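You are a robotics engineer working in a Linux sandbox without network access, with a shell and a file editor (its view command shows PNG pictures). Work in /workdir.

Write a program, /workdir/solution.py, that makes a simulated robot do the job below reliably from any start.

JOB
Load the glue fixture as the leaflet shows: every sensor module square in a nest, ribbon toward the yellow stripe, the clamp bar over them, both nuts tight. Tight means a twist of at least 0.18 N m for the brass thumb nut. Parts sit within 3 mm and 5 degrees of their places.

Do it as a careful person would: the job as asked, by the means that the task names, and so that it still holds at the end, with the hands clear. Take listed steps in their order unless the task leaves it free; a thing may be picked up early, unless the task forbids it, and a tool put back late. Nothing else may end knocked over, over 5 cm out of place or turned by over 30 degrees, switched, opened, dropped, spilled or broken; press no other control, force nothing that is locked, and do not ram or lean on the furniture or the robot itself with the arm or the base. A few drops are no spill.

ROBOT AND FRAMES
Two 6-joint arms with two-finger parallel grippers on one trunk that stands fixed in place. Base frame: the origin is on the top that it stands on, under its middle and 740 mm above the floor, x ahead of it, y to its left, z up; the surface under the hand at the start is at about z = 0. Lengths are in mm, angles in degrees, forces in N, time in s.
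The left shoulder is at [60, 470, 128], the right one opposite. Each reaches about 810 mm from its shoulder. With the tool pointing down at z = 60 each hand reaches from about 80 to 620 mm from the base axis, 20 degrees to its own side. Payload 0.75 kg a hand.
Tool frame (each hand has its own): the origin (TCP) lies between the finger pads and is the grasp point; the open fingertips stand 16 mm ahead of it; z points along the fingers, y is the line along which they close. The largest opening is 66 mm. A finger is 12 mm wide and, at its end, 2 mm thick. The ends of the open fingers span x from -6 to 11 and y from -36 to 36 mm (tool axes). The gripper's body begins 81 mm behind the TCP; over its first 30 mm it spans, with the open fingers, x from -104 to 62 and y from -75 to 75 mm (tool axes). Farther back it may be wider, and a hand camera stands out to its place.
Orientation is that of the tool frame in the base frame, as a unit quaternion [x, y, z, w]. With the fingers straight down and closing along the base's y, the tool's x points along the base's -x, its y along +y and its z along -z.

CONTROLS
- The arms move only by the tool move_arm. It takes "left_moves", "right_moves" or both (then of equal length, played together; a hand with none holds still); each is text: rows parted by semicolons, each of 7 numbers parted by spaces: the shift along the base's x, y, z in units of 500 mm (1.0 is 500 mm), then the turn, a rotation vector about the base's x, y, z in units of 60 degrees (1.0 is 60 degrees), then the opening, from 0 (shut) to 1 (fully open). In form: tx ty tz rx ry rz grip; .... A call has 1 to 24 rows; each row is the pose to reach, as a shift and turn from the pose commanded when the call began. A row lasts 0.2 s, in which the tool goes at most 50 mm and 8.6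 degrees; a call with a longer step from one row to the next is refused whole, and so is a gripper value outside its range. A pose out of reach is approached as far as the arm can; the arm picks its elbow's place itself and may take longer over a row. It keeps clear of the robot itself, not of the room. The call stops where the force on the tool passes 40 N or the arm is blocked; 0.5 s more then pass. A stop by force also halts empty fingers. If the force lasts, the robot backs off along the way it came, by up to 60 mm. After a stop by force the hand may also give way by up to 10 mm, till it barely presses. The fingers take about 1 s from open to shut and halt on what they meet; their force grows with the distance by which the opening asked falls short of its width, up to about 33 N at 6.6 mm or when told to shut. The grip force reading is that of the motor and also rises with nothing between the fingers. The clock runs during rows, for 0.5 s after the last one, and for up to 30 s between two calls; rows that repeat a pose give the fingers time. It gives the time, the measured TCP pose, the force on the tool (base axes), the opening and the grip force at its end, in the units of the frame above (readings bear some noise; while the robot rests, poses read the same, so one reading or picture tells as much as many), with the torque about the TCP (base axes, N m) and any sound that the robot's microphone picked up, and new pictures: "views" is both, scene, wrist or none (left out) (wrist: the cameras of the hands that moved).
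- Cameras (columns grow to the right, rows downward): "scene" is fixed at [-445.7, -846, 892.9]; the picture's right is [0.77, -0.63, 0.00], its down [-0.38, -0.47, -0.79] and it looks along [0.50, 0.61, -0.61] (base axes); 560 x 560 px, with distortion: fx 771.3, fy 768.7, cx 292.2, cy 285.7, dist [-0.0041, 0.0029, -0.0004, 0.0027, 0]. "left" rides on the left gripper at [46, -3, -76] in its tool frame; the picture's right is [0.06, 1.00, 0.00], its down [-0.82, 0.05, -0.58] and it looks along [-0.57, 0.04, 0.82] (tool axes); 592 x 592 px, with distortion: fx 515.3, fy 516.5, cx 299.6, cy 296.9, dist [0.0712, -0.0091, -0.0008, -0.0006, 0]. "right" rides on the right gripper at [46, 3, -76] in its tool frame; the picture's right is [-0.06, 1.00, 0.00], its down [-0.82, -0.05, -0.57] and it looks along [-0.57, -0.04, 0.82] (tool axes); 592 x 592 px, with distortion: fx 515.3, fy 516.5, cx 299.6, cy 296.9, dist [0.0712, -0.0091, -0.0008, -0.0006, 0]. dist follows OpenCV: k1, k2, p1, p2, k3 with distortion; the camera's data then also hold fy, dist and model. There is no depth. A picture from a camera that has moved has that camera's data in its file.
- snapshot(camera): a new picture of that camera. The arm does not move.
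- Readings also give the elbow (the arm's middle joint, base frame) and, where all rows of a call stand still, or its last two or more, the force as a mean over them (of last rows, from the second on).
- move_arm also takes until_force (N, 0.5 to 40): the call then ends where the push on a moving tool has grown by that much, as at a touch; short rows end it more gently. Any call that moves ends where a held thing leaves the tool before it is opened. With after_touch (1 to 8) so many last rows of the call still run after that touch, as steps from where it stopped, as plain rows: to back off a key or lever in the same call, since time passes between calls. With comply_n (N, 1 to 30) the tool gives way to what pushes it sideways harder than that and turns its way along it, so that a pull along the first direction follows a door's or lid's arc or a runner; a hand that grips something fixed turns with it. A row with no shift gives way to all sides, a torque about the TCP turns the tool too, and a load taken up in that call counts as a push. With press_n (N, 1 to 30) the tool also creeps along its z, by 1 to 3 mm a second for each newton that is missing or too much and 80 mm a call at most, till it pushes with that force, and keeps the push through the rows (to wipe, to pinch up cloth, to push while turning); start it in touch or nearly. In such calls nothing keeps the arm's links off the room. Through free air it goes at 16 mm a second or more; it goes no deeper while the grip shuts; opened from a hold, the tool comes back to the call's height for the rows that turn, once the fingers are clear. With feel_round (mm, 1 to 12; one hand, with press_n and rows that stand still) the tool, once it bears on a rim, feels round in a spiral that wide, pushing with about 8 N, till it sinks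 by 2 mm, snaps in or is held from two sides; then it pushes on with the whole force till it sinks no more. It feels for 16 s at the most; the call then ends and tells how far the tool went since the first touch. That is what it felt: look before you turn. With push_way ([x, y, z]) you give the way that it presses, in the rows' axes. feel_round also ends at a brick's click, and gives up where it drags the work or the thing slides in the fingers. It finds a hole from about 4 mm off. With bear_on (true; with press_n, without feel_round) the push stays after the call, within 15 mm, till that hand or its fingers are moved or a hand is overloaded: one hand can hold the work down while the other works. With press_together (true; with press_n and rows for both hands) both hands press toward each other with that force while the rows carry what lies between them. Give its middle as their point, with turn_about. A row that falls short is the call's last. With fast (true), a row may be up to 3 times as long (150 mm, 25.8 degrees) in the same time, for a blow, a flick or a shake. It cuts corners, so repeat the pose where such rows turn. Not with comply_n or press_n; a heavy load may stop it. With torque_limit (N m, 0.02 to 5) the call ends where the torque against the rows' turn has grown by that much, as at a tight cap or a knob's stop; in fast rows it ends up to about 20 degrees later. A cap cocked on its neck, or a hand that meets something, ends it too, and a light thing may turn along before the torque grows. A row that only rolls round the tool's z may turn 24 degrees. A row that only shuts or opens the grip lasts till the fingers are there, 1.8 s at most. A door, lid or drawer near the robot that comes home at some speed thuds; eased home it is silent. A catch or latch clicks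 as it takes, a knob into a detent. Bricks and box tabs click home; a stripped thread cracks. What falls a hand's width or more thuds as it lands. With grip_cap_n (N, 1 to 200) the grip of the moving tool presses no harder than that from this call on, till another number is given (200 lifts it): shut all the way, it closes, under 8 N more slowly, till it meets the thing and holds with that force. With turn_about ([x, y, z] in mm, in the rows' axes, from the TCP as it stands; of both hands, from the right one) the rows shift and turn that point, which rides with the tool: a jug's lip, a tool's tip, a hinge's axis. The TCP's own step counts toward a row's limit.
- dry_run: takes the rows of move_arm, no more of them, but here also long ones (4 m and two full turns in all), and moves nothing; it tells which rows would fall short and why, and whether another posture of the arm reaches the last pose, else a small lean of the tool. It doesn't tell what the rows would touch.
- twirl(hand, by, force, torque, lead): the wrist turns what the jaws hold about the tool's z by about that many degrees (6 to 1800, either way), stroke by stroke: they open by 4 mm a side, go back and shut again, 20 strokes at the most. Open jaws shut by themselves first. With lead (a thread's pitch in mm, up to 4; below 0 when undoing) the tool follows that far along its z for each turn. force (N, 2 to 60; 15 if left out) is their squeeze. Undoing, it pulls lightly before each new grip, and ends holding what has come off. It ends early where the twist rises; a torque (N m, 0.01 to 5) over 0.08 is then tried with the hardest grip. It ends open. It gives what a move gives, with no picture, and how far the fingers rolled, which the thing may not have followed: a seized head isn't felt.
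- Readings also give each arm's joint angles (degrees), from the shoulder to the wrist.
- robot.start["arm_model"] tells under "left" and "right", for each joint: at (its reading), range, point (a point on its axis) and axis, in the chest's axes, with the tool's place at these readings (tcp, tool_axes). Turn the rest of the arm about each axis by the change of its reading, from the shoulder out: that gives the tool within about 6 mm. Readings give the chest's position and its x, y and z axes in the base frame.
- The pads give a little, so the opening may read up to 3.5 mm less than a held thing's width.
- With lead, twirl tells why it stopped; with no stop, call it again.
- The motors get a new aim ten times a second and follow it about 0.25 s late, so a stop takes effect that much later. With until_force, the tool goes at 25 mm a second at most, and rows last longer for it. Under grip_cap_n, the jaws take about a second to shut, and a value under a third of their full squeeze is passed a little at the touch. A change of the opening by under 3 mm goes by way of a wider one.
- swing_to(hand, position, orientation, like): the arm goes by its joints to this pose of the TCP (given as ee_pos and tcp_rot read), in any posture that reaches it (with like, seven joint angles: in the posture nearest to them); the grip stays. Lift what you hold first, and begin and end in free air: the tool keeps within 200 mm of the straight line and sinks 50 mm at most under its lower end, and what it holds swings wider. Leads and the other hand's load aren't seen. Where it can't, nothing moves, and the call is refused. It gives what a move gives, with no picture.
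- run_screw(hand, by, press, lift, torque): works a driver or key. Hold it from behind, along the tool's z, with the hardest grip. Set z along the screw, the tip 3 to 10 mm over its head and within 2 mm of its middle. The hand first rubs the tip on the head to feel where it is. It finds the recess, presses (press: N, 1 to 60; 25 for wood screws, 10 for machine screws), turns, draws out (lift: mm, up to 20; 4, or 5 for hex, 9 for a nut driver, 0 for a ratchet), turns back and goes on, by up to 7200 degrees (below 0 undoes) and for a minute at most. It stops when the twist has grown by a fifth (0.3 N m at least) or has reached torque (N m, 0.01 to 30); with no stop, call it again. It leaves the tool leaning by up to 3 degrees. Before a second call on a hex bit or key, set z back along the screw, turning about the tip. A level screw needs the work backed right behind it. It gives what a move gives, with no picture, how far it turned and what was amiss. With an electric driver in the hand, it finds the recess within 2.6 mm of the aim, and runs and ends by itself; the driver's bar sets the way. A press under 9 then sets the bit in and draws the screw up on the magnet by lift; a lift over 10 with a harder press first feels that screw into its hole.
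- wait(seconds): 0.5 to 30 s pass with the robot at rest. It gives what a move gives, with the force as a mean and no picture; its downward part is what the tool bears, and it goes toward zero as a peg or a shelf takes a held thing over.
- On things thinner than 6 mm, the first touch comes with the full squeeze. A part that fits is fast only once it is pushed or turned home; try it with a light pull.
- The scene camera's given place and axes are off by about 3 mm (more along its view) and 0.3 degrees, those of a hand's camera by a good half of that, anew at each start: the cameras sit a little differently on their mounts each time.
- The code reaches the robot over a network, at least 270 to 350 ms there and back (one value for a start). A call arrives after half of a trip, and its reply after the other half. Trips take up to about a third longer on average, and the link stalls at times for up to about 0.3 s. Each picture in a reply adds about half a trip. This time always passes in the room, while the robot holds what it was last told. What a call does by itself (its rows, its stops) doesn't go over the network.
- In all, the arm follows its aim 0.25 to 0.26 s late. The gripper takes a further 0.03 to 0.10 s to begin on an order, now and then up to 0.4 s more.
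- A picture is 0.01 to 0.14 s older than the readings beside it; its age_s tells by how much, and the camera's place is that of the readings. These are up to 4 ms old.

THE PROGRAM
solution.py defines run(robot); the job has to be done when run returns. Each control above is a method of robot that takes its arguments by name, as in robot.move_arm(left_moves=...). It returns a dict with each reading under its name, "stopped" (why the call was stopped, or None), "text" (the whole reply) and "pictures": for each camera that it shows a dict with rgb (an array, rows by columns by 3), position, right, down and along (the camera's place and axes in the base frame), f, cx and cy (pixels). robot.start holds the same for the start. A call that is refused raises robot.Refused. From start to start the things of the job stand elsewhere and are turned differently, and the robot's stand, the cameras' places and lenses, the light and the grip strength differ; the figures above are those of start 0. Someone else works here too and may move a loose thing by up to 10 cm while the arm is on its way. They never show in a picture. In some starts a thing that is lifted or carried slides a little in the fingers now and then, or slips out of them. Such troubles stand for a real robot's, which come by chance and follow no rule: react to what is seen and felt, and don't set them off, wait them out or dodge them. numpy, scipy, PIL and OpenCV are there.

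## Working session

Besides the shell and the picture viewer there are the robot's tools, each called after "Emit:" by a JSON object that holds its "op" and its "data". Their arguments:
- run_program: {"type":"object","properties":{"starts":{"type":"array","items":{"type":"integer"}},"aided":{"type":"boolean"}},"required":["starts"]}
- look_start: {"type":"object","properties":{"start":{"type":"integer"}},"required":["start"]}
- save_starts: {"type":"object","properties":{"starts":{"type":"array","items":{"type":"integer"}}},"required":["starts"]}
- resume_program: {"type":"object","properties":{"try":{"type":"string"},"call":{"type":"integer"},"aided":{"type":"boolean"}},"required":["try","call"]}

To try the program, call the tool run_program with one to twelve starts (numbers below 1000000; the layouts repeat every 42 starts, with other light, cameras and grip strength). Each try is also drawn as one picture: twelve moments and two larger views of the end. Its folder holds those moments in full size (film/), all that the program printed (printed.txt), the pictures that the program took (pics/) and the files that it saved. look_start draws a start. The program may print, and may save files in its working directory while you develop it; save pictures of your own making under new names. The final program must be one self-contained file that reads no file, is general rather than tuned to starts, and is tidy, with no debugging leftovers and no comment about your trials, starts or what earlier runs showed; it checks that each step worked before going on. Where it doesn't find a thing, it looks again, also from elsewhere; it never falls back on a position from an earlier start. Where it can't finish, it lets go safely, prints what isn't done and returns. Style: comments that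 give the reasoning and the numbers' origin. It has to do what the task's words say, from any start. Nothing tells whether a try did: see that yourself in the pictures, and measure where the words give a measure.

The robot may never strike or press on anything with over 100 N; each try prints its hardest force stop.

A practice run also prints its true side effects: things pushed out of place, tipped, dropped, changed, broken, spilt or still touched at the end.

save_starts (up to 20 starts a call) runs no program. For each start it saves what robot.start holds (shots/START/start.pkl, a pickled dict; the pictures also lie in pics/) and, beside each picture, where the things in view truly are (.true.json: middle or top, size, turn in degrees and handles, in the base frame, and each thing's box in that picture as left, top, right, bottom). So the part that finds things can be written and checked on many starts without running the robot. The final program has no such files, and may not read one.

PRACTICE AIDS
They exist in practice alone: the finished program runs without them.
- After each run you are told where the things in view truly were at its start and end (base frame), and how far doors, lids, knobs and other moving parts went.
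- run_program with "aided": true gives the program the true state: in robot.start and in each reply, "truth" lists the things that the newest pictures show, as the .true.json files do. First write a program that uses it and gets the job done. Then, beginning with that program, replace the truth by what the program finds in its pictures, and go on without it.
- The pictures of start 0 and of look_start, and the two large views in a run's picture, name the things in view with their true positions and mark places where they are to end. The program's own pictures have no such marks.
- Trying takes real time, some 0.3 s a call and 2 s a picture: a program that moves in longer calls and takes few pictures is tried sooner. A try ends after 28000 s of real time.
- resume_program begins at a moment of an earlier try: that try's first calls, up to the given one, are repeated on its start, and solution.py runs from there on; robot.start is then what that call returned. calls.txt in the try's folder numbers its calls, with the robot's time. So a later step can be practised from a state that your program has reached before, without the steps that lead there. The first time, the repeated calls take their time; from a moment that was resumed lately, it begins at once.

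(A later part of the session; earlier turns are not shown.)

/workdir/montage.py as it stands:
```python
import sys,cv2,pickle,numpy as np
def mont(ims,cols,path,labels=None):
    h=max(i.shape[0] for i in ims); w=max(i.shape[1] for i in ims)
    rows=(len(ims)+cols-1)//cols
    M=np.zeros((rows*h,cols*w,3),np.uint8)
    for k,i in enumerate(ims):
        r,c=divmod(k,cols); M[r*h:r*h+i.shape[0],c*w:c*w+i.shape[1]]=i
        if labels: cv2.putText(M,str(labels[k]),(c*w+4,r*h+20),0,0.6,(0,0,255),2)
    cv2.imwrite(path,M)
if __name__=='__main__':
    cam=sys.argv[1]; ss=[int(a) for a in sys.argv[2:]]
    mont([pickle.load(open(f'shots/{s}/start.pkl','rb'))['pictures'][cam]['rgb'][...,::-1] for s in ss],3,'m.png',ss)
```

```bash
cd /workdir && ls && ls runs | tail -5 && ls runs/013_start0 runs/013_start0/film && cat runs/013_start0/dev.txt | cut -c1-400 | tail -150
```

```text
a.txt
b.txt
cal009.pkl
dev.py
devwrap.py
ed.py
exp_dyn.py
exp_fric.py
exp_survey.py
gb.pkl
kin_dev.py
lib.py
m.png
m2.png
m3.png
mk.sh
models_dev.py
montage.py
pics
res.py
resume_state.py
runs
shots
solution.py
src
start0
stats.py
t1.py
t10.py
t11.py
t12.py
t13.py
t2.py
t3.py
t4.py
t5.py
t6.py
t7.py
t8.py
t9.py
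010_start13
010_start5
011_start0
012_start0
013_start0
runs/013_start0:
calls.txt
dev.txt
film
film.png
log.pkl
pics
printed.txt
solution.py

runs/013_start0/film:
00_0s.png
01_30s.png
02_67s.png
03_133s.png
04_169s.png
05_215s.png
06_272s.png
07_338s.png
08_423s.png
09_566s.png
10_702s.png
11_852s.png
[243 460s]       fixture 0.92/237 [-0.  -0.1  0.1 -0.   0.1 -0. ]
[243 460s]     off_slot [1.2 0.6] rel [-0.9 -0.6  0.2  0.2  0.6 -0. ] tips [-0.   1.8  1.7]
[245 466s]     opening 58 -> 57.5
[247 468s]       fixture 0.95/286 [-0.2  0.3  0.   0.1  0.   0. ]
[247 468s]       clamp bar 0.80/444 moved [-0.9 -0.3 -0.3  0.1  0.1 -0. ] at [-0.9 -0.3 27.7  0.1  0.1 -0. ] true [-1. -1. 28.] yaw 0 tilt 0
[247 468s] PICK right thumb nut [363.5 -98.8   3.1  -0.8  -0.5  -0. ] lean 0 width 25.5
[250 486s]       thumb nut 0.91/69 moved [-2.4 -3.4 -3.3  0.2  0.   0. ] at [ 107.5 -148.8   -0.1   -0.5   -0.4    0.1] true [ 109.  -151.     0.5] yaw 11 tilt 0
[250 486s]       thumb nut 0.93/71 moved [-0.   0.   0.1  0.   0.   0. ] at [ 107.4 -148.8   -0.1   -0.5   -0.4    0.1] true [ 109.  -151.     0.5] yaw 11 tilt 0
[252 490s]       thumb nut 1.00/104 moved [ 0.4 -0.7  1.3 -0.3  0.1 -0. ] at [ 107.8 -149.5    1.2   -0.3    0.1    0.1] true [ 109.  -151.     0.5] yaw 11 tilt 0
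[252 490s]       thumb nut 1.00/104 moved [-0.  -0.   0.  -0.2  0.1 -0. ] at [ 107.8 -149.5    1.2   -0.4    0.2    0.1] true [ 109.  -151.     0.5] yaw 11 tilt 0
[253 492s]     slow [-0.   1.9  1.2  0.1  0.1 -0.1]
[255 496s]     slow [ 0.3  0.6  2.2 -0.1 -0.3  0.2]
[256 497s]     slow [ 0.8  1.6  2.6  0.1 -0.2  0.1]
[256 497s]     nudge from [ 1.1  2.2  2.3 -0.1 -0.5  0.4]
[260 505s]     settled [ 0.1  0.4  2.5 -0.8 -0.3  0.4]
[261 506s]     opening 0 -> 24.3
[263 510s]       thumb nut 0.64/83 moved [ 2.6 -0.2 -0.3 -0.1 -4.   0. ] at [ 110.  -148.4    7.9   -0.    -4.1    0.5] true [ 110.  -149.     7.5] yaw 14 tilt 0
[263 510s] SET DOWN [120.    0.    0.    0.    0.   29.9]
[266 516s]       thumb nut 0.65/85 moved [ 0.2 -0.  -0.2 -0.1 -0.8  0. ] at [-131.2  -46.4   68.     0.6   -0.6   29.9] true [-131.   -46.    70.5] yaw 43 tilt 4
[266 516s]       fixture 0.91/190 [ 2.4  0.5 -3.4  0.6 -3.3  0.8]
[268 520s]       thumb nut 0.78/102 moved [-0.1 -0.1  0.1 -0.3  0.   0. ] at [-136.2  -47.2   15.9   -0.1   -0.1   29.9] true [-138.   -47.    16.5] yaw 43 tilt 5
[268 520s]       fixture 0.89/76 [ 1.5 -0.1  0.7  0.4 -1.3  0.4]
[269 523s]     slow [ 0.8  2.8  2.4  0.   0.1 -0.3]
[270 524s]     pushed [ 0.8  3.2  0.   0.5 -0.  -0.1]
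[271 526s]     pushed [ 0.9  2.7 -3.1  0.3 -0.4  0. ]
[273 530s]     opening 36 -> 36.6
[275 533s]       fixture 1.00/76 [ 0.5  0.   1.7  0.3 -0.9  0.2]
[275 533s]       thumb nut 0.92/97 moved [-1.9 -1.2 -0.2 -0.1 -0.  -0. ] at [-136.1  -51.6   -0.1   -0.1   -0.    29.9] true [-138.   -52.     0.5] yaw 44 tilt 0
[275 533s]       thumb nut 0.92/98 moved [-0.  -0.   0.  -0.1  0.  -0. ] at [-136.   -51.7   -0.1   -0.3   -0.1   29.9] true [-138.   -52.     0.5] yaw 44 tilt 0
[275 533s] PICK left thumb nut [118.   -4.8  -0.1   0.    0.   29.9] lean 0 width 25.5
[279 548s]       fixture 0.91/343 [-0.7  1.9  0.   0.5 -1.7  0.1]
[279 548s]       thumb nut 0.95/72 moved [ 0.2  1.6  0.3 -0.2  0.1  0. ] at [-137.4  -51.5    0.2   -0.2    0.    30.1] true [-138.   -52.     0.5] yaw 44 tilt 0
[279 548s]       thumb nut 0.95/72 moved [-0.  -0.   0.  -0.1  0.1  0. ] at [-137.4  -51.5    0.2   -0.3    0.1   30.1] true [-138.   -52.     0.5] yaw 44 tilt 0
[281 552s]       fixture 0.89/216 [ 3.4  1.8 -1.   1.2 -1.8  1.4]
[281 552s]       thumb nut 0.97/101 moved [ 0.2 -0.3  0.4  0.5 -0.1  0. ] at [-137.   -51.8    0.6    0.5    0.1   30.1] true [-138.   -52.     0.5] yaw 44 tilt 0
[281 552s]       thumb nut 0.97/101 moved [ 0.   0.  -0.   0.2 -0.1  0. ] at [-137.   -51.7    0.6    0.7   -0.    30.1] true [-138.   -52.     0.5] yaw 44 tilt 0
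[282 554s]     slow [ 0.4  0.4  1.5 -0.4  0.1 -0. ]
[284 557s]     slow [-1.1 -1.3  2.6 -0.1 -0.2  0. ]
[285 559s]     slow [ 0.1 -1.6  2.8 -0.3 -0.1 -0.1]
[285 559s]     nudge from [-1.  -2.9  2.5 -0.4 -0.3 -0.1]
[289 568s]     settled [-2.1 -1.2  2.5  0.4 -1.5  0.1]
[290 569s]     opening 0 -> 24.0
[292 572s]       thumb nut 0.79/101 moved [-0.  -0.  -0.  -0.1 -5.9 -0. ] at [-140.5  -54.     4.2    1.3   -5.8   29.6] true [-143.   -54.     3.5] yaw 44 tilt 1
[292 572s]       fixture 1.00/39 [-0.2  0.   0.5 -0.  -0.2  0. ]
[292 572s] SCREW [  0. 118.  36.  -0.  -0. -90.]
[295 581s]       thumb nut 0.58/74 moved [ 0.2  0.1  0.5 -0.1 -1.6 -0. ] at [ -4.  113.9  76.6  -2.3   2.4 -89.8] true [ -5.  114.   75.5] yaw -76 tilt 9
[295 581s]       fixture 0.76/207 [ 1.  -0.3  0.6  0.2  0.5  0.2]
[295 581s]     off_slot [ 5.9 40. ] rel [ 3.8 -4.5 40.  -3.   0.1  0. ] tips [-4.7 -0.1  0.9]
[297 584s]       thumb nut 0.58/74 moved [-0.1 -0.1  0.4  0.  -0.4 -0. ] at [ -0.9 119.6  53.8  -0.5   0.  -90.2] true [ -1.  120.   53.5] yaw -76 tilt 9
[297 584s]       fixture 0.95/181 [ 0.2 -0.1 -0.5  0.2  0.7  0.1]
[297 584s]     off_slot [ 2. 18.] rel [-1.7 -1.  18.  -0.3 -0.3 -0.2] tips [-4.6 -0.   0.6]
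[298 587s]     slow [ 0.9 -1.7  1.  -0.4  0.1  0.2]
[299 589s]     slow [-0.2  0.9 -0.9  0.3  0.1 -0. ]
[300 590s]     slow [-0.  -0.6  0.7 -0.1  0.1  0.1]
[300 590s]     nudge from [ 0.6 -1.4  0.4 -0.2  0.3  0.2]
[304 598s]     settled [-0.4  0.2  2.6  0.2  0.6  0.1]
[305 598s]       thumb nut 0.50/64 moved [ 0.1  0.  -0.  -0.2 -0.1  0. ] at [  0.6 117.7  43.8   0.1  -0.6 -90.1] true [  0.  118.   43.5] yaw -75 tilt 7
[305 598s]       thumb nut 0.51/65 moved [ 0.   0.  -0.1 -0.2  0.3  0. ] at [  0.6 117.8  43.7   0.4  -0.3 -90.1] true [  0.  118.   43.5] yaw -75 tilt 7
[305 598s]       fixture 0.95/185 [ 1.   0.4 -2.2  1.1 -0.2  0.4]
[305 598s]     off_slot [0.5 7.8] rel [ 0.3  0.4  7.8  0.5 -0.  -0.2] tips [-4.6 -0.   0.7]
[307 604s]     slow [-0.3  0.4 -0.8  0.1 -0.2 -0.1]
[308 606s]     slow [-0.1  0.2 -0.7  0.  -0.   0. ]
[309 607s]     slow [-0.  -0.1 -0.3 -0.  -0.  -0. ]
[309 607s]     nudge from [-0.4  0.5 -0.6  0.1 -0.3 -0.1]
[312 613s]     settled [-0.2 -0.1  2.2  0.3 -0.4 -0.1]
[313 614s]       thumb nut 0.41/53 moved [-0.  -0.   0.   0.1  1.2  0. ] at [  0.2 118.   44.2   0.5   1.  -89.9] true [  0.  118.   43.5] yaw -75 tilt 3
[313 614s]       thumb nut 0.78/88 moved [ 1.3  0.3 -4.6  0.  12.2  0. ] at [  0.4 116.6  39.6   9.    9.7 -89.6] true [  0.  118.   43.5] yaw -75 tilt 3
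[313 614s]       fixture 0.95/185 [ 0.8  0.3 -2.3  1.2 -1.   0.3]
[313 614s]     off_slot [1.4 3.6] rel [ 1.3  0.4  3.6 -0.4 11.8  0. ] tips [-6.9 -0.3  3.9]
[315 620s]     slow [ 1.2 -1.3  0.9  0.4 -0.1  0.3]
[316 622s]     slow [ 2.1 -3.6  3.1 -0.5 -0.3 -0. ]
[316 622s]     nudge from [ 3.3 -5.   2.8 -0.2 -0.5  0.2]
[320 630s]     settled [-0.5 -0.6  4.6  0.9  0.8 -0.3]
[321 631s]       thumb nut 0.75/83 moved [-0.4 -0.  -0.1  0.2  2.6  0. ] at [  0.7 118.6  41.9   2.2   0.6 -89.7] true [  0.  122.   45.5] yaw -75 tilt 9
[321 631s]       fixture 0.90/259 [ 0.1 -0.2  0.4  0.   1.7 -0.2]
[321 631s]     off_slot [1.  5.7] rel [-0.9  0.4  5.7  1.1  1.8  0.4] tips [-6.7 -0.3  3.7]
[323 637s]     slow [ 0.1  0.5 -0.8  0.1 -0.1  0. ]
[324 638s]     slow [ 0.2 -0.3  0.2 -0.1 -0.   0. ]
[324 638s]     nudge from [ 0.2  0.1 -0.1 -0.  -0.1  0. ]
[324 638s]     settled [ 0.2  0.1 -0.1 -0.  -0.1  0. ]
[325 639s]       thumb nut 0.74/82 moved [-0.2  0.   0.2  0.   0.3  0. ] at [ -0.4 118.2  46.4   0.2   0.3 -90. ] true [ -1.  121.   49.5] yaw -75 tilt 11
[325 639s]       fixture 0.93/296 [ 0.   0.3  0.3 -0.   0.9 -0. ]
[325 639s]     off_slot [ 0.5 10.3] rel [ 0.1 -0.5 10.3  0.1  0.3 -0. ] tips [-6.6 -0.3  3.5]
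[326 642s]     pushed [ 0.2 -0.4  0.  -0.2 -0.   0.3]
[327 644s]       thumb nut 0.77/86 moved [ 0.  -0.   0.   0.1 -0.   0. ] at [ -0.7 118.4  40.    0.4   0.3 -90.3] true [ -1.  122.   43.5] yaw -75 tilt 11
[327 644s]       fixture 0.91/267 [ 0.3  0.1 -0.1  0.   2.  -0.1]
[327 644s]     off_slot [1.1 4.2] rel [-0.4 -1.   4.2  0.3  0.4 -0.3] tips [-6.6 -0.3  3.5]
[328 666s] twirl stopped: the grip shut on nothing | time_s: 666.5 left_ee_pos: [260.6, 168.0, 60.8] left_tcp_rot: [0.998, 0.032, 0.013, 0.044] left_wrist_force: [-1.3, 0.6, 4.2] left_mean force: [-0.75, 0.93, 3.8] left_moment: [-0.01, 0.08, 0.0] left_width: 0.0 left_grasp_force: 17.0 left_joint angles: [55.6, 6.1, 0.0, 116.2, 1.8, 52.6, -121.8] left_elbow: [112.5, 396.3, 421.0] right_ee_pos: [343
[330 670s] twirl stopped: the jaws are shut, and hold nothing | time_s: 670.2 left_ee_pos: [260.6, 168.0, 60.8] left_tcp_rot: [0.998, 0.032, 0.013, 0.044] left_wrist_force: [-0.8, 1.3, 4.9] left_mean force: [-0.76, 1.21, 4.26] left_moment: [-0.01, 0.04, -0.01] left_width: 0.0 left_grasp_force: 16.3 left_joint angles: [55.6, 6.1, 0.0, 116.2, 1.8, 52.6, -121.8] left_elbow: [112.5, 396.3, 421.0] righ
[332 674s] twirl stopped: the jaws are shut, and hold nothing | time_s: 674.2 left_ee_pos: [260.6, 168.0, 60.8] left_tcp_rot: [0.998, 0.032, 0.013, 0.044] left_wrist_force: [-1.0, 0.7, 4.1] left_mean force: [-1.09, 1.12, 4.13] left_moment: [-0.02, 0.05, 0.02] left_width: 0.0 left_grasp_force: 16.7 left_joint angles: [55.6, 6.1, 0.0, 116.2, 1.8, 52.6, -121.8] left_elbow: [112.5, 396.3, 421.0] right
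[334 678s] twirl stopped: the jaws are shut, and hold nothing | time_s: 677.9 left_ee_pos: [260.6, 168.0, 60.8] left_tcp_rot: [0.998, 0.032, 0.013, 0.044] left_wrist_force: [-0.7, 1.4, 4.3] left_mean force: [-0.77, 1.2, 3.92] left_moment: [0.01, 0.07, 0.0] left_width: 0.0 left_grasp_force: 16.7 left_joint angles: [55.6, 6.1, 0.0, 116.2, 1.8, 52.6, -121.8] left_elbow: [112.5, 396.3, 421.0] right_ee
[337 682s]     opening 12 -> 12.1
[338 684s] PICK right thumb nut [ 393.4 -196.7    2.5   -0.9   -0.5   -0. ] lean 0 width 25.5
[342 695s]       thumb nut 0.96/75 moved [ 1.2 -2.  -0.2  0.   0.1  0. ] at [ 141.1 -246.1    2.4   -0.8   -0.4    0.3] true [ 139.  -249.     0.5] yaw -47 tilt 0
[342 695s]       thumb nut 0.96/75 moved [-0.   0.  -0.   0.   0.1  0. ] at [ 141.1 -246.1    2.4   -0.8   -0.3    0.3] true [ 139.  -249.     0.5] yaw -47 tilt 0
[344 699s]       thumb nut 0.98/102 moved [ 0.1 -0.6  0.5 -0.1 -0.1 -0. ] at [ 141.2 -246.7    2.8   -0.1   -0.1    0.3] true [ 139.  -249.     0.5] yaw -47 tilt 0
[344 699s]       thumb nut 0.98/102 moved [ 0.  -0.  -0.  -0.1 -0.1 -0. ] at [ 141.3 -246.7    2.8   -0.2   -0.2    0.3] true [ 139.  -249.     0.5] yaw -47 tilt 0
[345 701s]     slow [-0.7 -1.7  0.8 -0.3  0.2  0. ]
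[347 704s]     slow [ 0.4  1.1  3.2  0.2 -0.4 -0. ]
[347 704s]     nudge from [ 0.4  1.1 -0.8  0.2 -0.4 -0. ]
[351 712s]     settled [ 0.4  0.4  2.4  0.1 -0.   0.1]
[352 713s]     opening 0 -> 24.0
[354 716s]       thumb nut 0.74/96 moved [ 0.9 -0.1  0.1 -0.2 -3.2  0. ] at [ 140.8 -248.8   10.6   -0.6   -2.7    0.1] true [ 138.  -251.     7.5] yaw -47 tilt 1
[354 716s] SCREW [   0. -118.   36.    0.    0.   90.]
[357 724s]       thumb nut 0.56/73 moved [ 0.2 -0.1  0.4  0.1 -1.9  0. ] at [  -0.7 -117.4   68.2    2.9   -0.1   90.4] true [  -2.  -118.    66.5] yaw 43 tilt 4
[357 724s]       fixture 0.79/263 [1.5 0.8 2.  0.4 1.2 0. ]
[357 724s]     off_slot [ 2.  30.9] rel [ 0.2  2.  30.9  1.9 -1.6  0.4] tips [-5.7  0.2  0.6]
[359 728s]       thumb nut 0.62/80 moved [-0.1  0.   0.1  0.1  0.   0. ] at [   0.3 -119.2   53.5    0.1    1.1   90.3] true [   0.  -119.    53.5] yaw 43 tilt 6
[359 728s]       fixture 0.90/202 [ 0.4 -0.1 -0.3  0.1  0.5  0. ]
[359 728s]     off_slot [ 1.1 17.8] rel [-1.1  0.1 17.8  0.7  0.6  0.3] tips [-5.6  0.2  0.5]
[360 731s]     slow [-1.3 -3.3 -0.8 -0.6  0.2 -0.2]
[362 734s]     slow [-0.3 -1.  -3.1 -0.   0.2  0.2]
[363 736s]     slow [ 0.7  0.2 -0.8 -0.5 -0.  -0.2]
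[364 738s]     slow [0.1 1.6 2.7 0.1 0.1 0.1]
[364 738s]     nudge from [ 0.5  0.8  2.4 -0.4  0.3  0.2]
[368 744s]     settled [ 0.1  0.6  4.  -0.4  0.3 -0. ]
[369 745s]       thumb nut 0.57/74 moved [ 1.4 -0.  -0.3 -0.  -2.6  0. ] at [  -0.  -117.    42.2    2.1   -2.6   90.1] true [   0.  -118.    41.5] yaw 42 tilt 0
[369 745s]       fixture 0.90/190 [-0.   0.3  0.1  0.1  0.6  0.1]
[369 745s]     off_slot [0.8 6.3] rel [ 0.8  0.1  6.3 -0.3 -3.   0.1] tips [-7.   0.2  1.1]
[371 749s]     slow [-0.3 -0.1 -0.6  0.1 -0.  -0.3]
[372 752s]     slow [ 1.3 -1.8 -0.  -0.1 -0.2  0.2]
[372 752s]     nudge from [ 1.1 -1.9 -0.3 -0.1 -0.2 -0.1]
[376 759s]     settled [ 0.3  0.8  2.5  0.6  0.1 -0.3]
[377 760s]       thumb nut 0.47/60 moved [ 1.6 -0.2 -0.2 -0.2 -1.5  0. ] at [  -0.1 -117.3   43.5    0.6   -1.    90.4] true [   0.  -118.    43.5] yaw 41 tilt 2
[377 760s]       thumb nut 0.70/80 moved [ 2.7 -0.2 -3.5  0.1  9.1 -0. ] at [  -0.1 -116.3   40.3   -7.6    7.6   90.1] true [   0.  -118.    43.5] yaw 41 tilt 2
[377 760s]       fixture 0.87/159 [-0.3 -0.2  0.1  0.   0.   0. ]
[377 760s]     off_slot [1.8 4.2] rel [ 1.8 -0.   4.2 -0.   9.6  0.3] tips [-10.3   0.4   3. ]
[379 766s]     slow [-0.7  1.3  1.9  0.1 -0.1  0.2]
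[380 768s]     slow [ 0.3  0.8  1.4 -0.   0.   0. ]
[380 768s]     nudge from [-0.4  2.   1.1  0.1 -0.1  0.2]
[382 772s]     settled [ 0.1  0.2  2.4 -0.4 -0.2 -0.1]
[383 773s]       thumb nut 0.56/63 moved [-0.3  0.  -0.9 -0.1  8.3 -0. ] at [  -0.3 -118.5   43.1   -6.1    6.4   89.9] true [   0.  -122.    45.5] yaw 41 tilt 5
[383 773s]       fixture 0.92/263 [ 0.5 -0.   0.7  0.1  0.5 -0.1]
[383 773s]     off_slot [0.7 6.7] rel [-0.4  0.6  6.7  0.1  8.1  0.2] tips [-10.5   0.4   2.4]
[385 778s]     slow [-0.2  1.3 -0.5 -0.2  0.1 -0.1]
[386 780s]     slow [ 0.4  1.5  2.6  0.5 -0.2  0.1]
[386 780s]     nudge from [ 0.3  2.8  2.3  0.3 -0.2  0. ]
[390 788s]     settled [ 0.2 -0.6  4.1 -0.9 -0.  -0.3]
[391 789s]       thumb nut 0.53/60 moved [ 0.1  0.  -0.1 -0.3  0.3 -0. ] at [  -0.3 -117.    42.4    0.3   -0.6   90.2] true [  -1.  -122.    44.5] yaw 41 tilt 14
[391 789s]       fixture 0.83/276 [ 0.7  0.1  0.2  0.   0.1 -0.1]
[391 789s]     off_slot [1.2 6.3] rel [ 0.9  0.8  6.3 -0.2 -0.5  0.3] tips [-10.6   0.3   2.4]
[392 792s]     pushed [-0.2  0.6 -0.3 -0.1  0.1 -0. ]
[393 793s]       thumb nut 0.56/64 moved [-0.3 -0.   0.1  0.   0.8 -0. ] at [  -0.5 -118.    40.3   -0.3   -0.1   90.3] true [  -1.  -122.    42.5] yaw 41 tilt 14
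[393 793s]       fixture 0.83/263 [ 0.4 -0.2 -0.1 -0.   0.  -0. ]
[393 793s]     off_slot [0.8 4.4] rel [ 0.2  0.8  4.4 -0.2  0.1  0.4] tips [-10.3   0.4   2.1]
[394 831s] twirl stopped: the grip shut on nothing | time_s: 830.9 left_ee_pos: [343.2, 471.2, 311.5] left_tcp_rot: [0.486, 0.868, 0.064, 0.077] left_wrist_force: [0.8, -0.2, 0.1] left_mean force: [0.1, -0.03, -0.01] left_moment: [-0.01, -0.03, 0.01] left_width: 12.1 left_grasp_force: 0.1 left_joint angles: [1.5, -19.9, 0.0, 95.0, -2.4, 93.6, -57.5] left_elbow: [14.3, 469.8, 428.9] right_ee_pos: [
[396 835s] twirl stopped: the jaws are shut, and hold nothing | time_s: 834.9 left_ee_pos: [343.2, 471.2, 311.5] left_tcp_rot: [0.486, 0.868, 0.064, 0.077] left_wrist_force: [-0.7, -0.4, -0.2] left_mean force: [-0.04, 0.07, 0.12] left_moment: [0.02, 0.01, -0.01] left_width: 12.1 left_grasp_force: 0.1 left_joint angles: [1.5, -19.9, 0.0, 95.0, -2.4, 93.6, -57.5] left_elbow: [14.3, 469.8, 428.9] rig
[398 839s] twirl stopped: the jaws are shut, and hold nothing | time_s: 838.6 left_ee_pos: [343.2, 471.2, 311.5] left_tcp_rot: [0.486, 0.868, 0.064, 0.077] left_wrist_force: [0.0, 0.4, 0.2] left_mean force: [0.01, 0.09, -0.14] left_moment: [0.0, 0.0, -0.05] left_width: 12.1 left_grasp_force: 0.0 left_joint angles: [1.5, -19.9, 0.0, 95.0, -2.4, 93.6, -57.5] left_elbow: [14.3, 469.8, 428.9] right_ee
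[400 842s] twirl stopped: the jaws are shut, and hold nothing | time_s: 842.2 left_ee_pos: [343.2, 471.2, 311.5] left_tcp_rot: [0.486, 0.868, 0.064, 0.077] left_wrist_force: [-0.5, -0.2, 0.7] left_mean force: [0.11, -0.19, 0.28] left_moment: [0.0, -0.02, 0.01] left_width: 12.1 left_grasp_force: 0.1 left_joint angles: [1.4, -19.9, 0.0, 95.0, -2.4, 93.6, -57.5] left_elbow: [14.3, 469.8, 428.9] right
[403 846s]     opening 12 -> 12.2
```

```bash
cd /workdir && wc -l src/*.py devwrap.py lib.py && cat src/0*.py 2>/dev/null; cat src/10_geometry.py src/20_shapes.py src/25_models.py
```

```text
  110 src/10_geometry.py
   83 src/20_shapes.py
   93 src/25_models.py
  105 src/30_fitting.py
   63 src/35_kinematics.py
  149 src/40_arm.py
  174 src/45_views.py
  177 src/50_scene.py
  164 src/60_planning.py
  175 src/70_handling.py
  114 src/80_job.py
   95 devwrap.py
   94 lib.py
 1596 total
import copy
import functools

import cv2
import numpy as np
from scipy.spatial import ConvexHull
from scipy.spatial.transform import Rotation

# ---------------------------------------------------------------- poses
# A pose is a 4x4 matrix; lengths are in mm, angles in degrees.


def pose(position=(0, 0, 0), turn=(0, 0, 0)):
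    T = np.eye(4)
    T[:3, :3] = Rotation.from_rotvec(np.array(turn, float), degrees=True).as_matrix()
    T[:3, 3] = position
    return T


def flat(x, y, z=0.0, yaw=0.0):
    return pose((x, y, z), (0, 0, yaw))


def moved(T, x=0.0, y=0.0, z=0.0):
    return pose((x, y, z)) @ T


def inv(T):
    return np.linalg.inv(T)


def apply(T, points):
    return np.asarray(points, float) @ T[:3, :3].T + T[:3, 3]


def turn_of(T):
    return Rotation.from_matrix(T[:3, :3]).as_rotvec(degrees=True)


def yaw_of(T):
    return np.degrees(np.arctan2(T[1, 0], T[0, 0]))


def tilt_of(T):
    return np.degrees(np.arccos(np.clip(T[2, 2], -1, 1)))


def wrap(angle):
    return (angle + 180) % 360 - 180


def norm(v):
    return float(np.linalg.norm(v))


def unit(v):
    return v / (np.linalg.norm(v, axis=-1, keepdims=True) + 1e-12)


# ---------------------------------------------------------------- pictures


class Picture:
    """One picture with its lens; `pose` is the camera's place as the robot gives it."""

    def __init__(self, data):
        self.rgb = np.asarray(data["rgb"])
        self.image = cv2.GaussianBlur(self.rgb.astype(np.float32), (0, 0), 0.7)
        self.palette = LOG_COLOUR
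        self.height, self.width = self.rgb.shape[:2]
        self.f = float(data["f"])
        self.K = np.array([[self.f, 0, data["cx"]], [0, data.get("fy", self.f), data["cy"]], [0, 0, 1]])
        self.dist = np.array(data.get("dist", np.zeros(5)), float)
        u, _, v = np.linalg.svd(np.array([data["right"], data["down"], data["along"]], float).T)
        self.pose = np.eye(4)
        self.pose[:3, :3] = u @ v
        self.pose[:3, 3] = data["position"]

    def project(self, points):
        """Pixels of points in the camera's frame; points far outside the view stay far outside."""
        z = np.maximum(points[..., 2], 1e-3)
        x, y = points[..., 0] / z, points[..., 1] / z
        r = np.minimum(x * x + y * y, 1.5)
        k1, k2, p1, p2, k3 = self.dist
        g = 1 + r * (k1 + r * (k2 + r * k3))
        xc, yc = np.clip(x, -1, 1), np.clip(y, -1, 1)
        u = x * g + 2 * p1 * xc * yc + p2 * (r + 2 * xc * xc)
        v = y * g + p1 * (r + 2 * yc * yc) + 2 * p2 * xc * yc
        return np.stack([self.K[0, 0] * u + self.K[0, 2], self.K[1, 1] * v + self.K[1, 2]], -1)

    def rays(self, pixels):
        pixels = np.ascontiguousarray(pixels, float).reshape(-1, 1, 2)
        n = cv2.undistortPoints(pixels, self.K, self.dist).reshape(-1, 2)
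        return unit(np.c_[n, np.ones(len(n))])

    def inside(self, pixels, margin=2):
        u, v = pixels[..., 0], pixels[..., 1]
        return (u >= margin) & (v >= margin) & (u <= self.width - 1 - margin) & (v <= self.height - 1 - margin)

    def sample(self, pixels, image=None):
        """Colours at a 2-D array of pixel places."""
        pixels = np.clip(pixels, -5, 5000).astype(np.float32)
        return cv2.remap(self.image if image is None else image, pixels[..., 0], pixels[..., 1],
                         cv2.INTER_LINEAR, borderMode=cv2.BORDER_REPLICATE)

    def on_plane(self, pixels, z, camera=None):
        """Where the rays of these pixels meet the level plane at height z."""
        camera = self.pose if camera is None else camera
        rays = self.rays(pixels) @ camera[:3, :3].T
        return camera[:3, 3] + rays * ((z - camera[2, 3]) / np.minimum(rays[:, 2], -1e-3))[:, None]


# ---------------------------------------------------------------- shapes
# Colours under neutral light. Only the ratios between them are used, so brightness and colour cast drop out.
COLOURS = {
    "table": (92, 122, 106), "steel": (160, 160, 160), "steel side": (105, 105, 105), "mat": (52, 52, 54),
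    "rim": (180, 130, 48), "stripe": (190, 162, 36), "housing": (165, 160, 155), "board": (32, 80, 52),
    "chip": (48, 48, 48), "lens": (52, 50, 44), "plug": (45, 105, 185), "ribbon": (120, 105, 55),
    "brass": (140, 108, 40), "bar": (56, 56, 62), "bar side": (34, 36, 38), "finger": (34, 36, 35),
    "tray": (60, 90, 135), "paper": (200, 195, 180),
}
MATERIAL = {name: k for k, name in enumerate(COLOURS)}
LOG_COLOUR = np.log(np.array(list(COLOURS.values()), float))


def box(x0, x1, y0, y1, z0, z1):
    return [(x, y, z) for x in (x0, x1) for y in (y0, y1) for z in (z0, z1)]


def lathe(x, y, profile, sides=20):
    """A convex round body about an upright axis; the profile lists (radius, height)."""
    a = np.arange(sides) * 2 * np.pi / sides
    grow = 2 / (1 + np.cos(np.pi / sides))  # so the polygon has the circle's mean radius
    return [(x + grow * r * c, y + grow * r * s, z) for r, z in profile for c, s in zip(np.cos(a), np.sin(a))]


class Shape:
    """A thing as a union of convex pieces, each of one material, given as (material, corner points)."""

    def __init__(self, pieces):
        planes, edges, spheres = [], [], []
        for k, (_, points) in enumerate(pieces):
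            points = np.array(points, float)
            hull = ConvexHull(points)
            faces = hull.equations
            planes.append(np.unique(faces.round(6) + 0.0, axis=0))
            for i, others in enumerate(hull.neighbors):
                for corner, j in enumerate(others):
                    if i < j and faces[i, :3] @ faces[j, :3] < 0.9999:
                        a, b = points[np.delete(hull.simplices[i], corner)]
                        edges.append(np.r_[a, b, faces[i], faces[j], k])
            middle = (points.min(0) + points.max(0)) / 2
            spheres.append(np.r_[middle, np.linalg.norm(points - middle, axis=1).max()])
        self.planes, self.edges, self.spheres = planes, np.array(edges), np.array(spheres)
        self.material = np.array([MATERIAL[name] for name, _ in pieces])
        self.corners = np.vstack([points for _, points in pieces])

    def cast(self, T, rays):
        """For rays from the camera (T: the thing's pose there): the distance to the first piece met, and that piece."""
        eye, rays = inv(T)[:3, 3], rays @ T[:3, :3]
        depth, piece = np.full(len(rays), np.inf), np.full(len(rays), -1)
        offset = self.spheres[:, :3] - eye
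        near = (offset ** 2).sum(1)[:, None] - (offset @ rays.T) ** 2 < self.spheres[:, 3:] ** 2
        for k in np.flatnonzero(near.any(1)):
            ids = np.flatnonzero(near[k])
            planes = self.planes[k]
            slope = planes[:, :3] @ rays[ids].T
            slope[np.abs(slope) < 1e-9] = 1e-9
            reach = -(planes[:, :3] @ eye + planes[:, 3])[:, None] / slope
            enter = np.where(slope < 0, reach, -np.inf).max(0)
            hit = (enter < np.where(slope > 0, reach, np.inf).min(0)) & (enter > 0) & (enter < depth[ids])
            depth[ids[hit]], piece[ids[hit]] = enter[hit], k
        return depth, piece

    def gap(self, T, balls, limit):
        """The least distance, up to `limit`, between the shape at pose T and balls given as (x, y, z, radius)."""
        centres, radii = apply(inv(T), balls[:, :3]), balls[:, 3]
        rough = np.linalg.norm(centres[:, None] - self.spheres[:, :3], axis=2) - self.spheres[:, 3] - radii[:, None]
        for k in np.flatnonzero(rough.min(0) < limit):
            planes = self.planes[k]
            outside = (centres @ planes[:, :3].T + planes[:, 3]).max(1) - radii
            limit = min(limit, np.maximum(outside, rough[:, k]).min())
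        return limit


def cast(things, rays):
    """Distance and material along each ray in a list of (shape, pose in the camera); the table lies behind all."""
    depth, material = np.full(len(rays), np.inf), np.full(len(rays), MATERIAL["table"])
    for shape, T in things:
        d, piece = shape.cast(T, rays)
        nearer = d < depth
        depth[nearer], material[nearer] = d[nearer], shape.material[piece[nearer]]
    return depth, material


# The dimensions below were measured from camera pictures of the parts, to about 0.2 mm.
# Fixture frame: origin under the plate's middle, x toward the yellow stripe, y along the row of nests.
NEST_YS, NEST_FLOOR, RIM_TOP = (75, 25, -25, -75), 16.0, 20.3
STUD_YS, COLLAR_TOP, STUD_TOP = (118, -118), 28.0, 44.0
BAR_THICK = 8.0


def fixture_shape():
    pieces = [("steel side", box(-47.4, 47.4, -137.3, 137.3, 0, 11.3)),
              ("steel", box(-47.4, 47.4, -137.3, 137.3, 11.3, 12.1)),
              ("mat", box(-24.85, 24.85, -99.85, 99.85, 12.1, NEST_FLOOR)),
              ("stripe", box(29.1, 44.9, -99.85, 99.85, 12.1, 12.3))]
    # A rim's section (outward, up): a low wall with a flared lead-in.
    section = [(0, NEST_FLOOR), (0, 18.7), (1.9, RIM_TOP), (2.87, 19.45), (2, NEST_FLOOR)]
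    for y in NEST_YS:
        for s in (-1, 1):
            pieces.append(("rim", [(s * (17.8 + o), y + e * 14.4, z) for o, z in section for e in (-1, 1)]))
            pieces.append(("rim", [(e * 20.5, y + s * (11.8 + o), z) for o, z in section for e in (-1, 1)]))
    for y in STUD_YS:
        pieces += [("steel side", lathe(0, y, [(7.9, 12.1), (7.9, COLLAR_TOP - 0.6)])),
                   ("steel", lathe(0, y, [(7.9, COLLAR_TOP - 0.6), (7.3, COLLAR_TOP)])),
                   ("steel", lathe(0, y, [(3, COLLAR_TOP), (3, STUD_TOP - 0.7), (2.3, STUD_TOP)], 12))]
    return Shape(pieces)


def module_shape():
    """Origin under the middle, x toward the ribbon: a seated module has the fixture's axes."""
    def ring(a, b, z):
        return [(i * x, j * y, z) for x, y in ((a, b - 0.6), (a - 0.6, b)) for i in (-1, 1) for j in (-1, 1)]
    return Shape([("board", box(-16.9, 16.9, -10.9, 10.9, 0, 2.9)),
                  ("housing", ring(16.25, 10.15, 2.9) + ring(16.25, 10.15, 10.8) + ring(15.75, 9.65, 11.3)),
                  ("board", box(-15.2, -5.6, -9, -0.75, 11.3, 11.6)),
                  ("housing", lathe(3.5, 0, [(8.1, 11.3), (8.1, 16.4)])),
                  ("lens", lathe(3.5, 0, [(7.3, 16.4), (5, 17.5)])),
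                  ("lens", lathe(3.5, 0, [(5, 17.5), (5, 25.6)])),
                  ("chip", box(12.35, 15.9, -1, 6.8, 11.3, 12.3)),
                  ("plug", box(13.35, 14.9, 0.4, 5.5, 12.3, 13.5)),
                  ("ribbon", [(x + t, y, z) for x, z in ((13, 13.5), (10, 27)) for t in (0, 0.5) for y in (1, 4.6)])])


def bar_shape():
    """Origin under the middle, x toward the yellow edge: the fitted bar has the fixture's axes."""
    ys = [-129.8] + [y + s * 9.8 for y in NEST_YS[::-1] for s in (-1, 1)] + [129.8]
    pieces = [("stripe", box(18.2, 22.9, -100, 100, BAR_THICK, BAR_THICK + 0.1))]
    for material, z0, z1 in (("bar side", 0, BAR_THICK - 0.3), ("bar", BAR_THICK - 0.3, BAR_THICK)):
        pieces += [(material, box(-22.9, -5.9, -129.8, 129.8, z0, z1)),
                   (material, box(17.1, 22.9, -129.8, 129.8, z0, z1))]
        pieces += [(material, box(-5.9, 17.1, a, b, z0, z1)) for a, b in zip(ys[::2], ys[1::2])]
    pieces += [("bar side", lathe(0, y, [(3.6, BAR_THICK), (3.6, BAR_THICK + 0.05)], 12)) for y in STUD_YS]
    return Shape(pieces)


def nut_shape():
    """Origin under the boss that the knurled disc stands on."""
    return Shape([("brass", lathe(0, 0, [(7, 0), (7, 5)], 12)),
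                  ("brass", lathe(0, 0, [(11.9, 5), (12.75, 6), (12.75, 14), (11.9, 15)], 24))])


def leaflet_shape():
    """An A3 card that leans back by 27 degrees; origin under the middle of its lower edge, x toward its back."""
    return Shape([("paper", [(x, y, z) for x, z in ((0, 0), (135, 265), (193, 0)) for y in (-210, 210)])])


def stand_shape():
    """The robot's own trunk (foot, block and backward leaning pole) and the bases of its arms, in the base frame."""
    pieces = [lathe(0, 0, [(48, 0), (48, 45)], 12), lathe(0, 0, [(34, 45), (34, 105)], 12),
              lathe(0, 0, [(24, 105)], 12) + lathe(-135, 0, [(24, 500)], 12)]
    for y in (470, -470):
        pieces += [lathe(60, y, [(105, 0), (105, 18)], 12), lathe(60, y, [(72, 18), (56, 80), (56, 150)], 12)]
    return Shape([("finger", points) for points in pieces])


TIP_Z, TIP_X = 15.7, 3.5  # the middle of the fingertips' edge, in the tool's frame


def finger_shape(opening):
    section = [(8.5, 0, TIP_Z), (-1.5, 0, TIP_Z), (8.5, 1.6, TIP_Z), (-1.5, 1.6, TIP_Z),
               (-24.8, 6.3, -50), (22, 6.3, -50), (23, 25, -50), (-24.8, 25, -50)]
    return Shape([("finger", [(x, s * (opening / 2 + y), z) for x, y, z in section]) for s in (-1, 1)])


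@functools.lru_cache(64)
def hand_balls(opening):
    """The hand as balls (x, y, z, radius) in the tool's frame: points on the fingers, closest near their tips."""
    balls = [(TIP_X - 5 * t + a * (5 + 18.5 * t), s * (opening / 2 + y), TIP_Z - 65.7 * t, 0)
             for t in np.linspace(0, 1, 11) ** 1.7 for y in (6.3 * t, 1.6 + 23.4 * t)
             for a in np.linspace(-1, 1, 5) for s in (-1, 1)]
    for s in (-1, 1):  # the fingers' carriages and their rail
        balls += [(0, s * (opening / 2 + 20), -76, 26), (0, s * 24, -105, 36), (0, s * 20, -145, 34)]
    # The housing that stands out on one side, the camera on the other, and the wrist.
    return np.array(balls + [(-80, 0, -110, 32), (-50, 0, -115, 28), (46, 0, -88, 18), (0, 0, -200, 42)])
```

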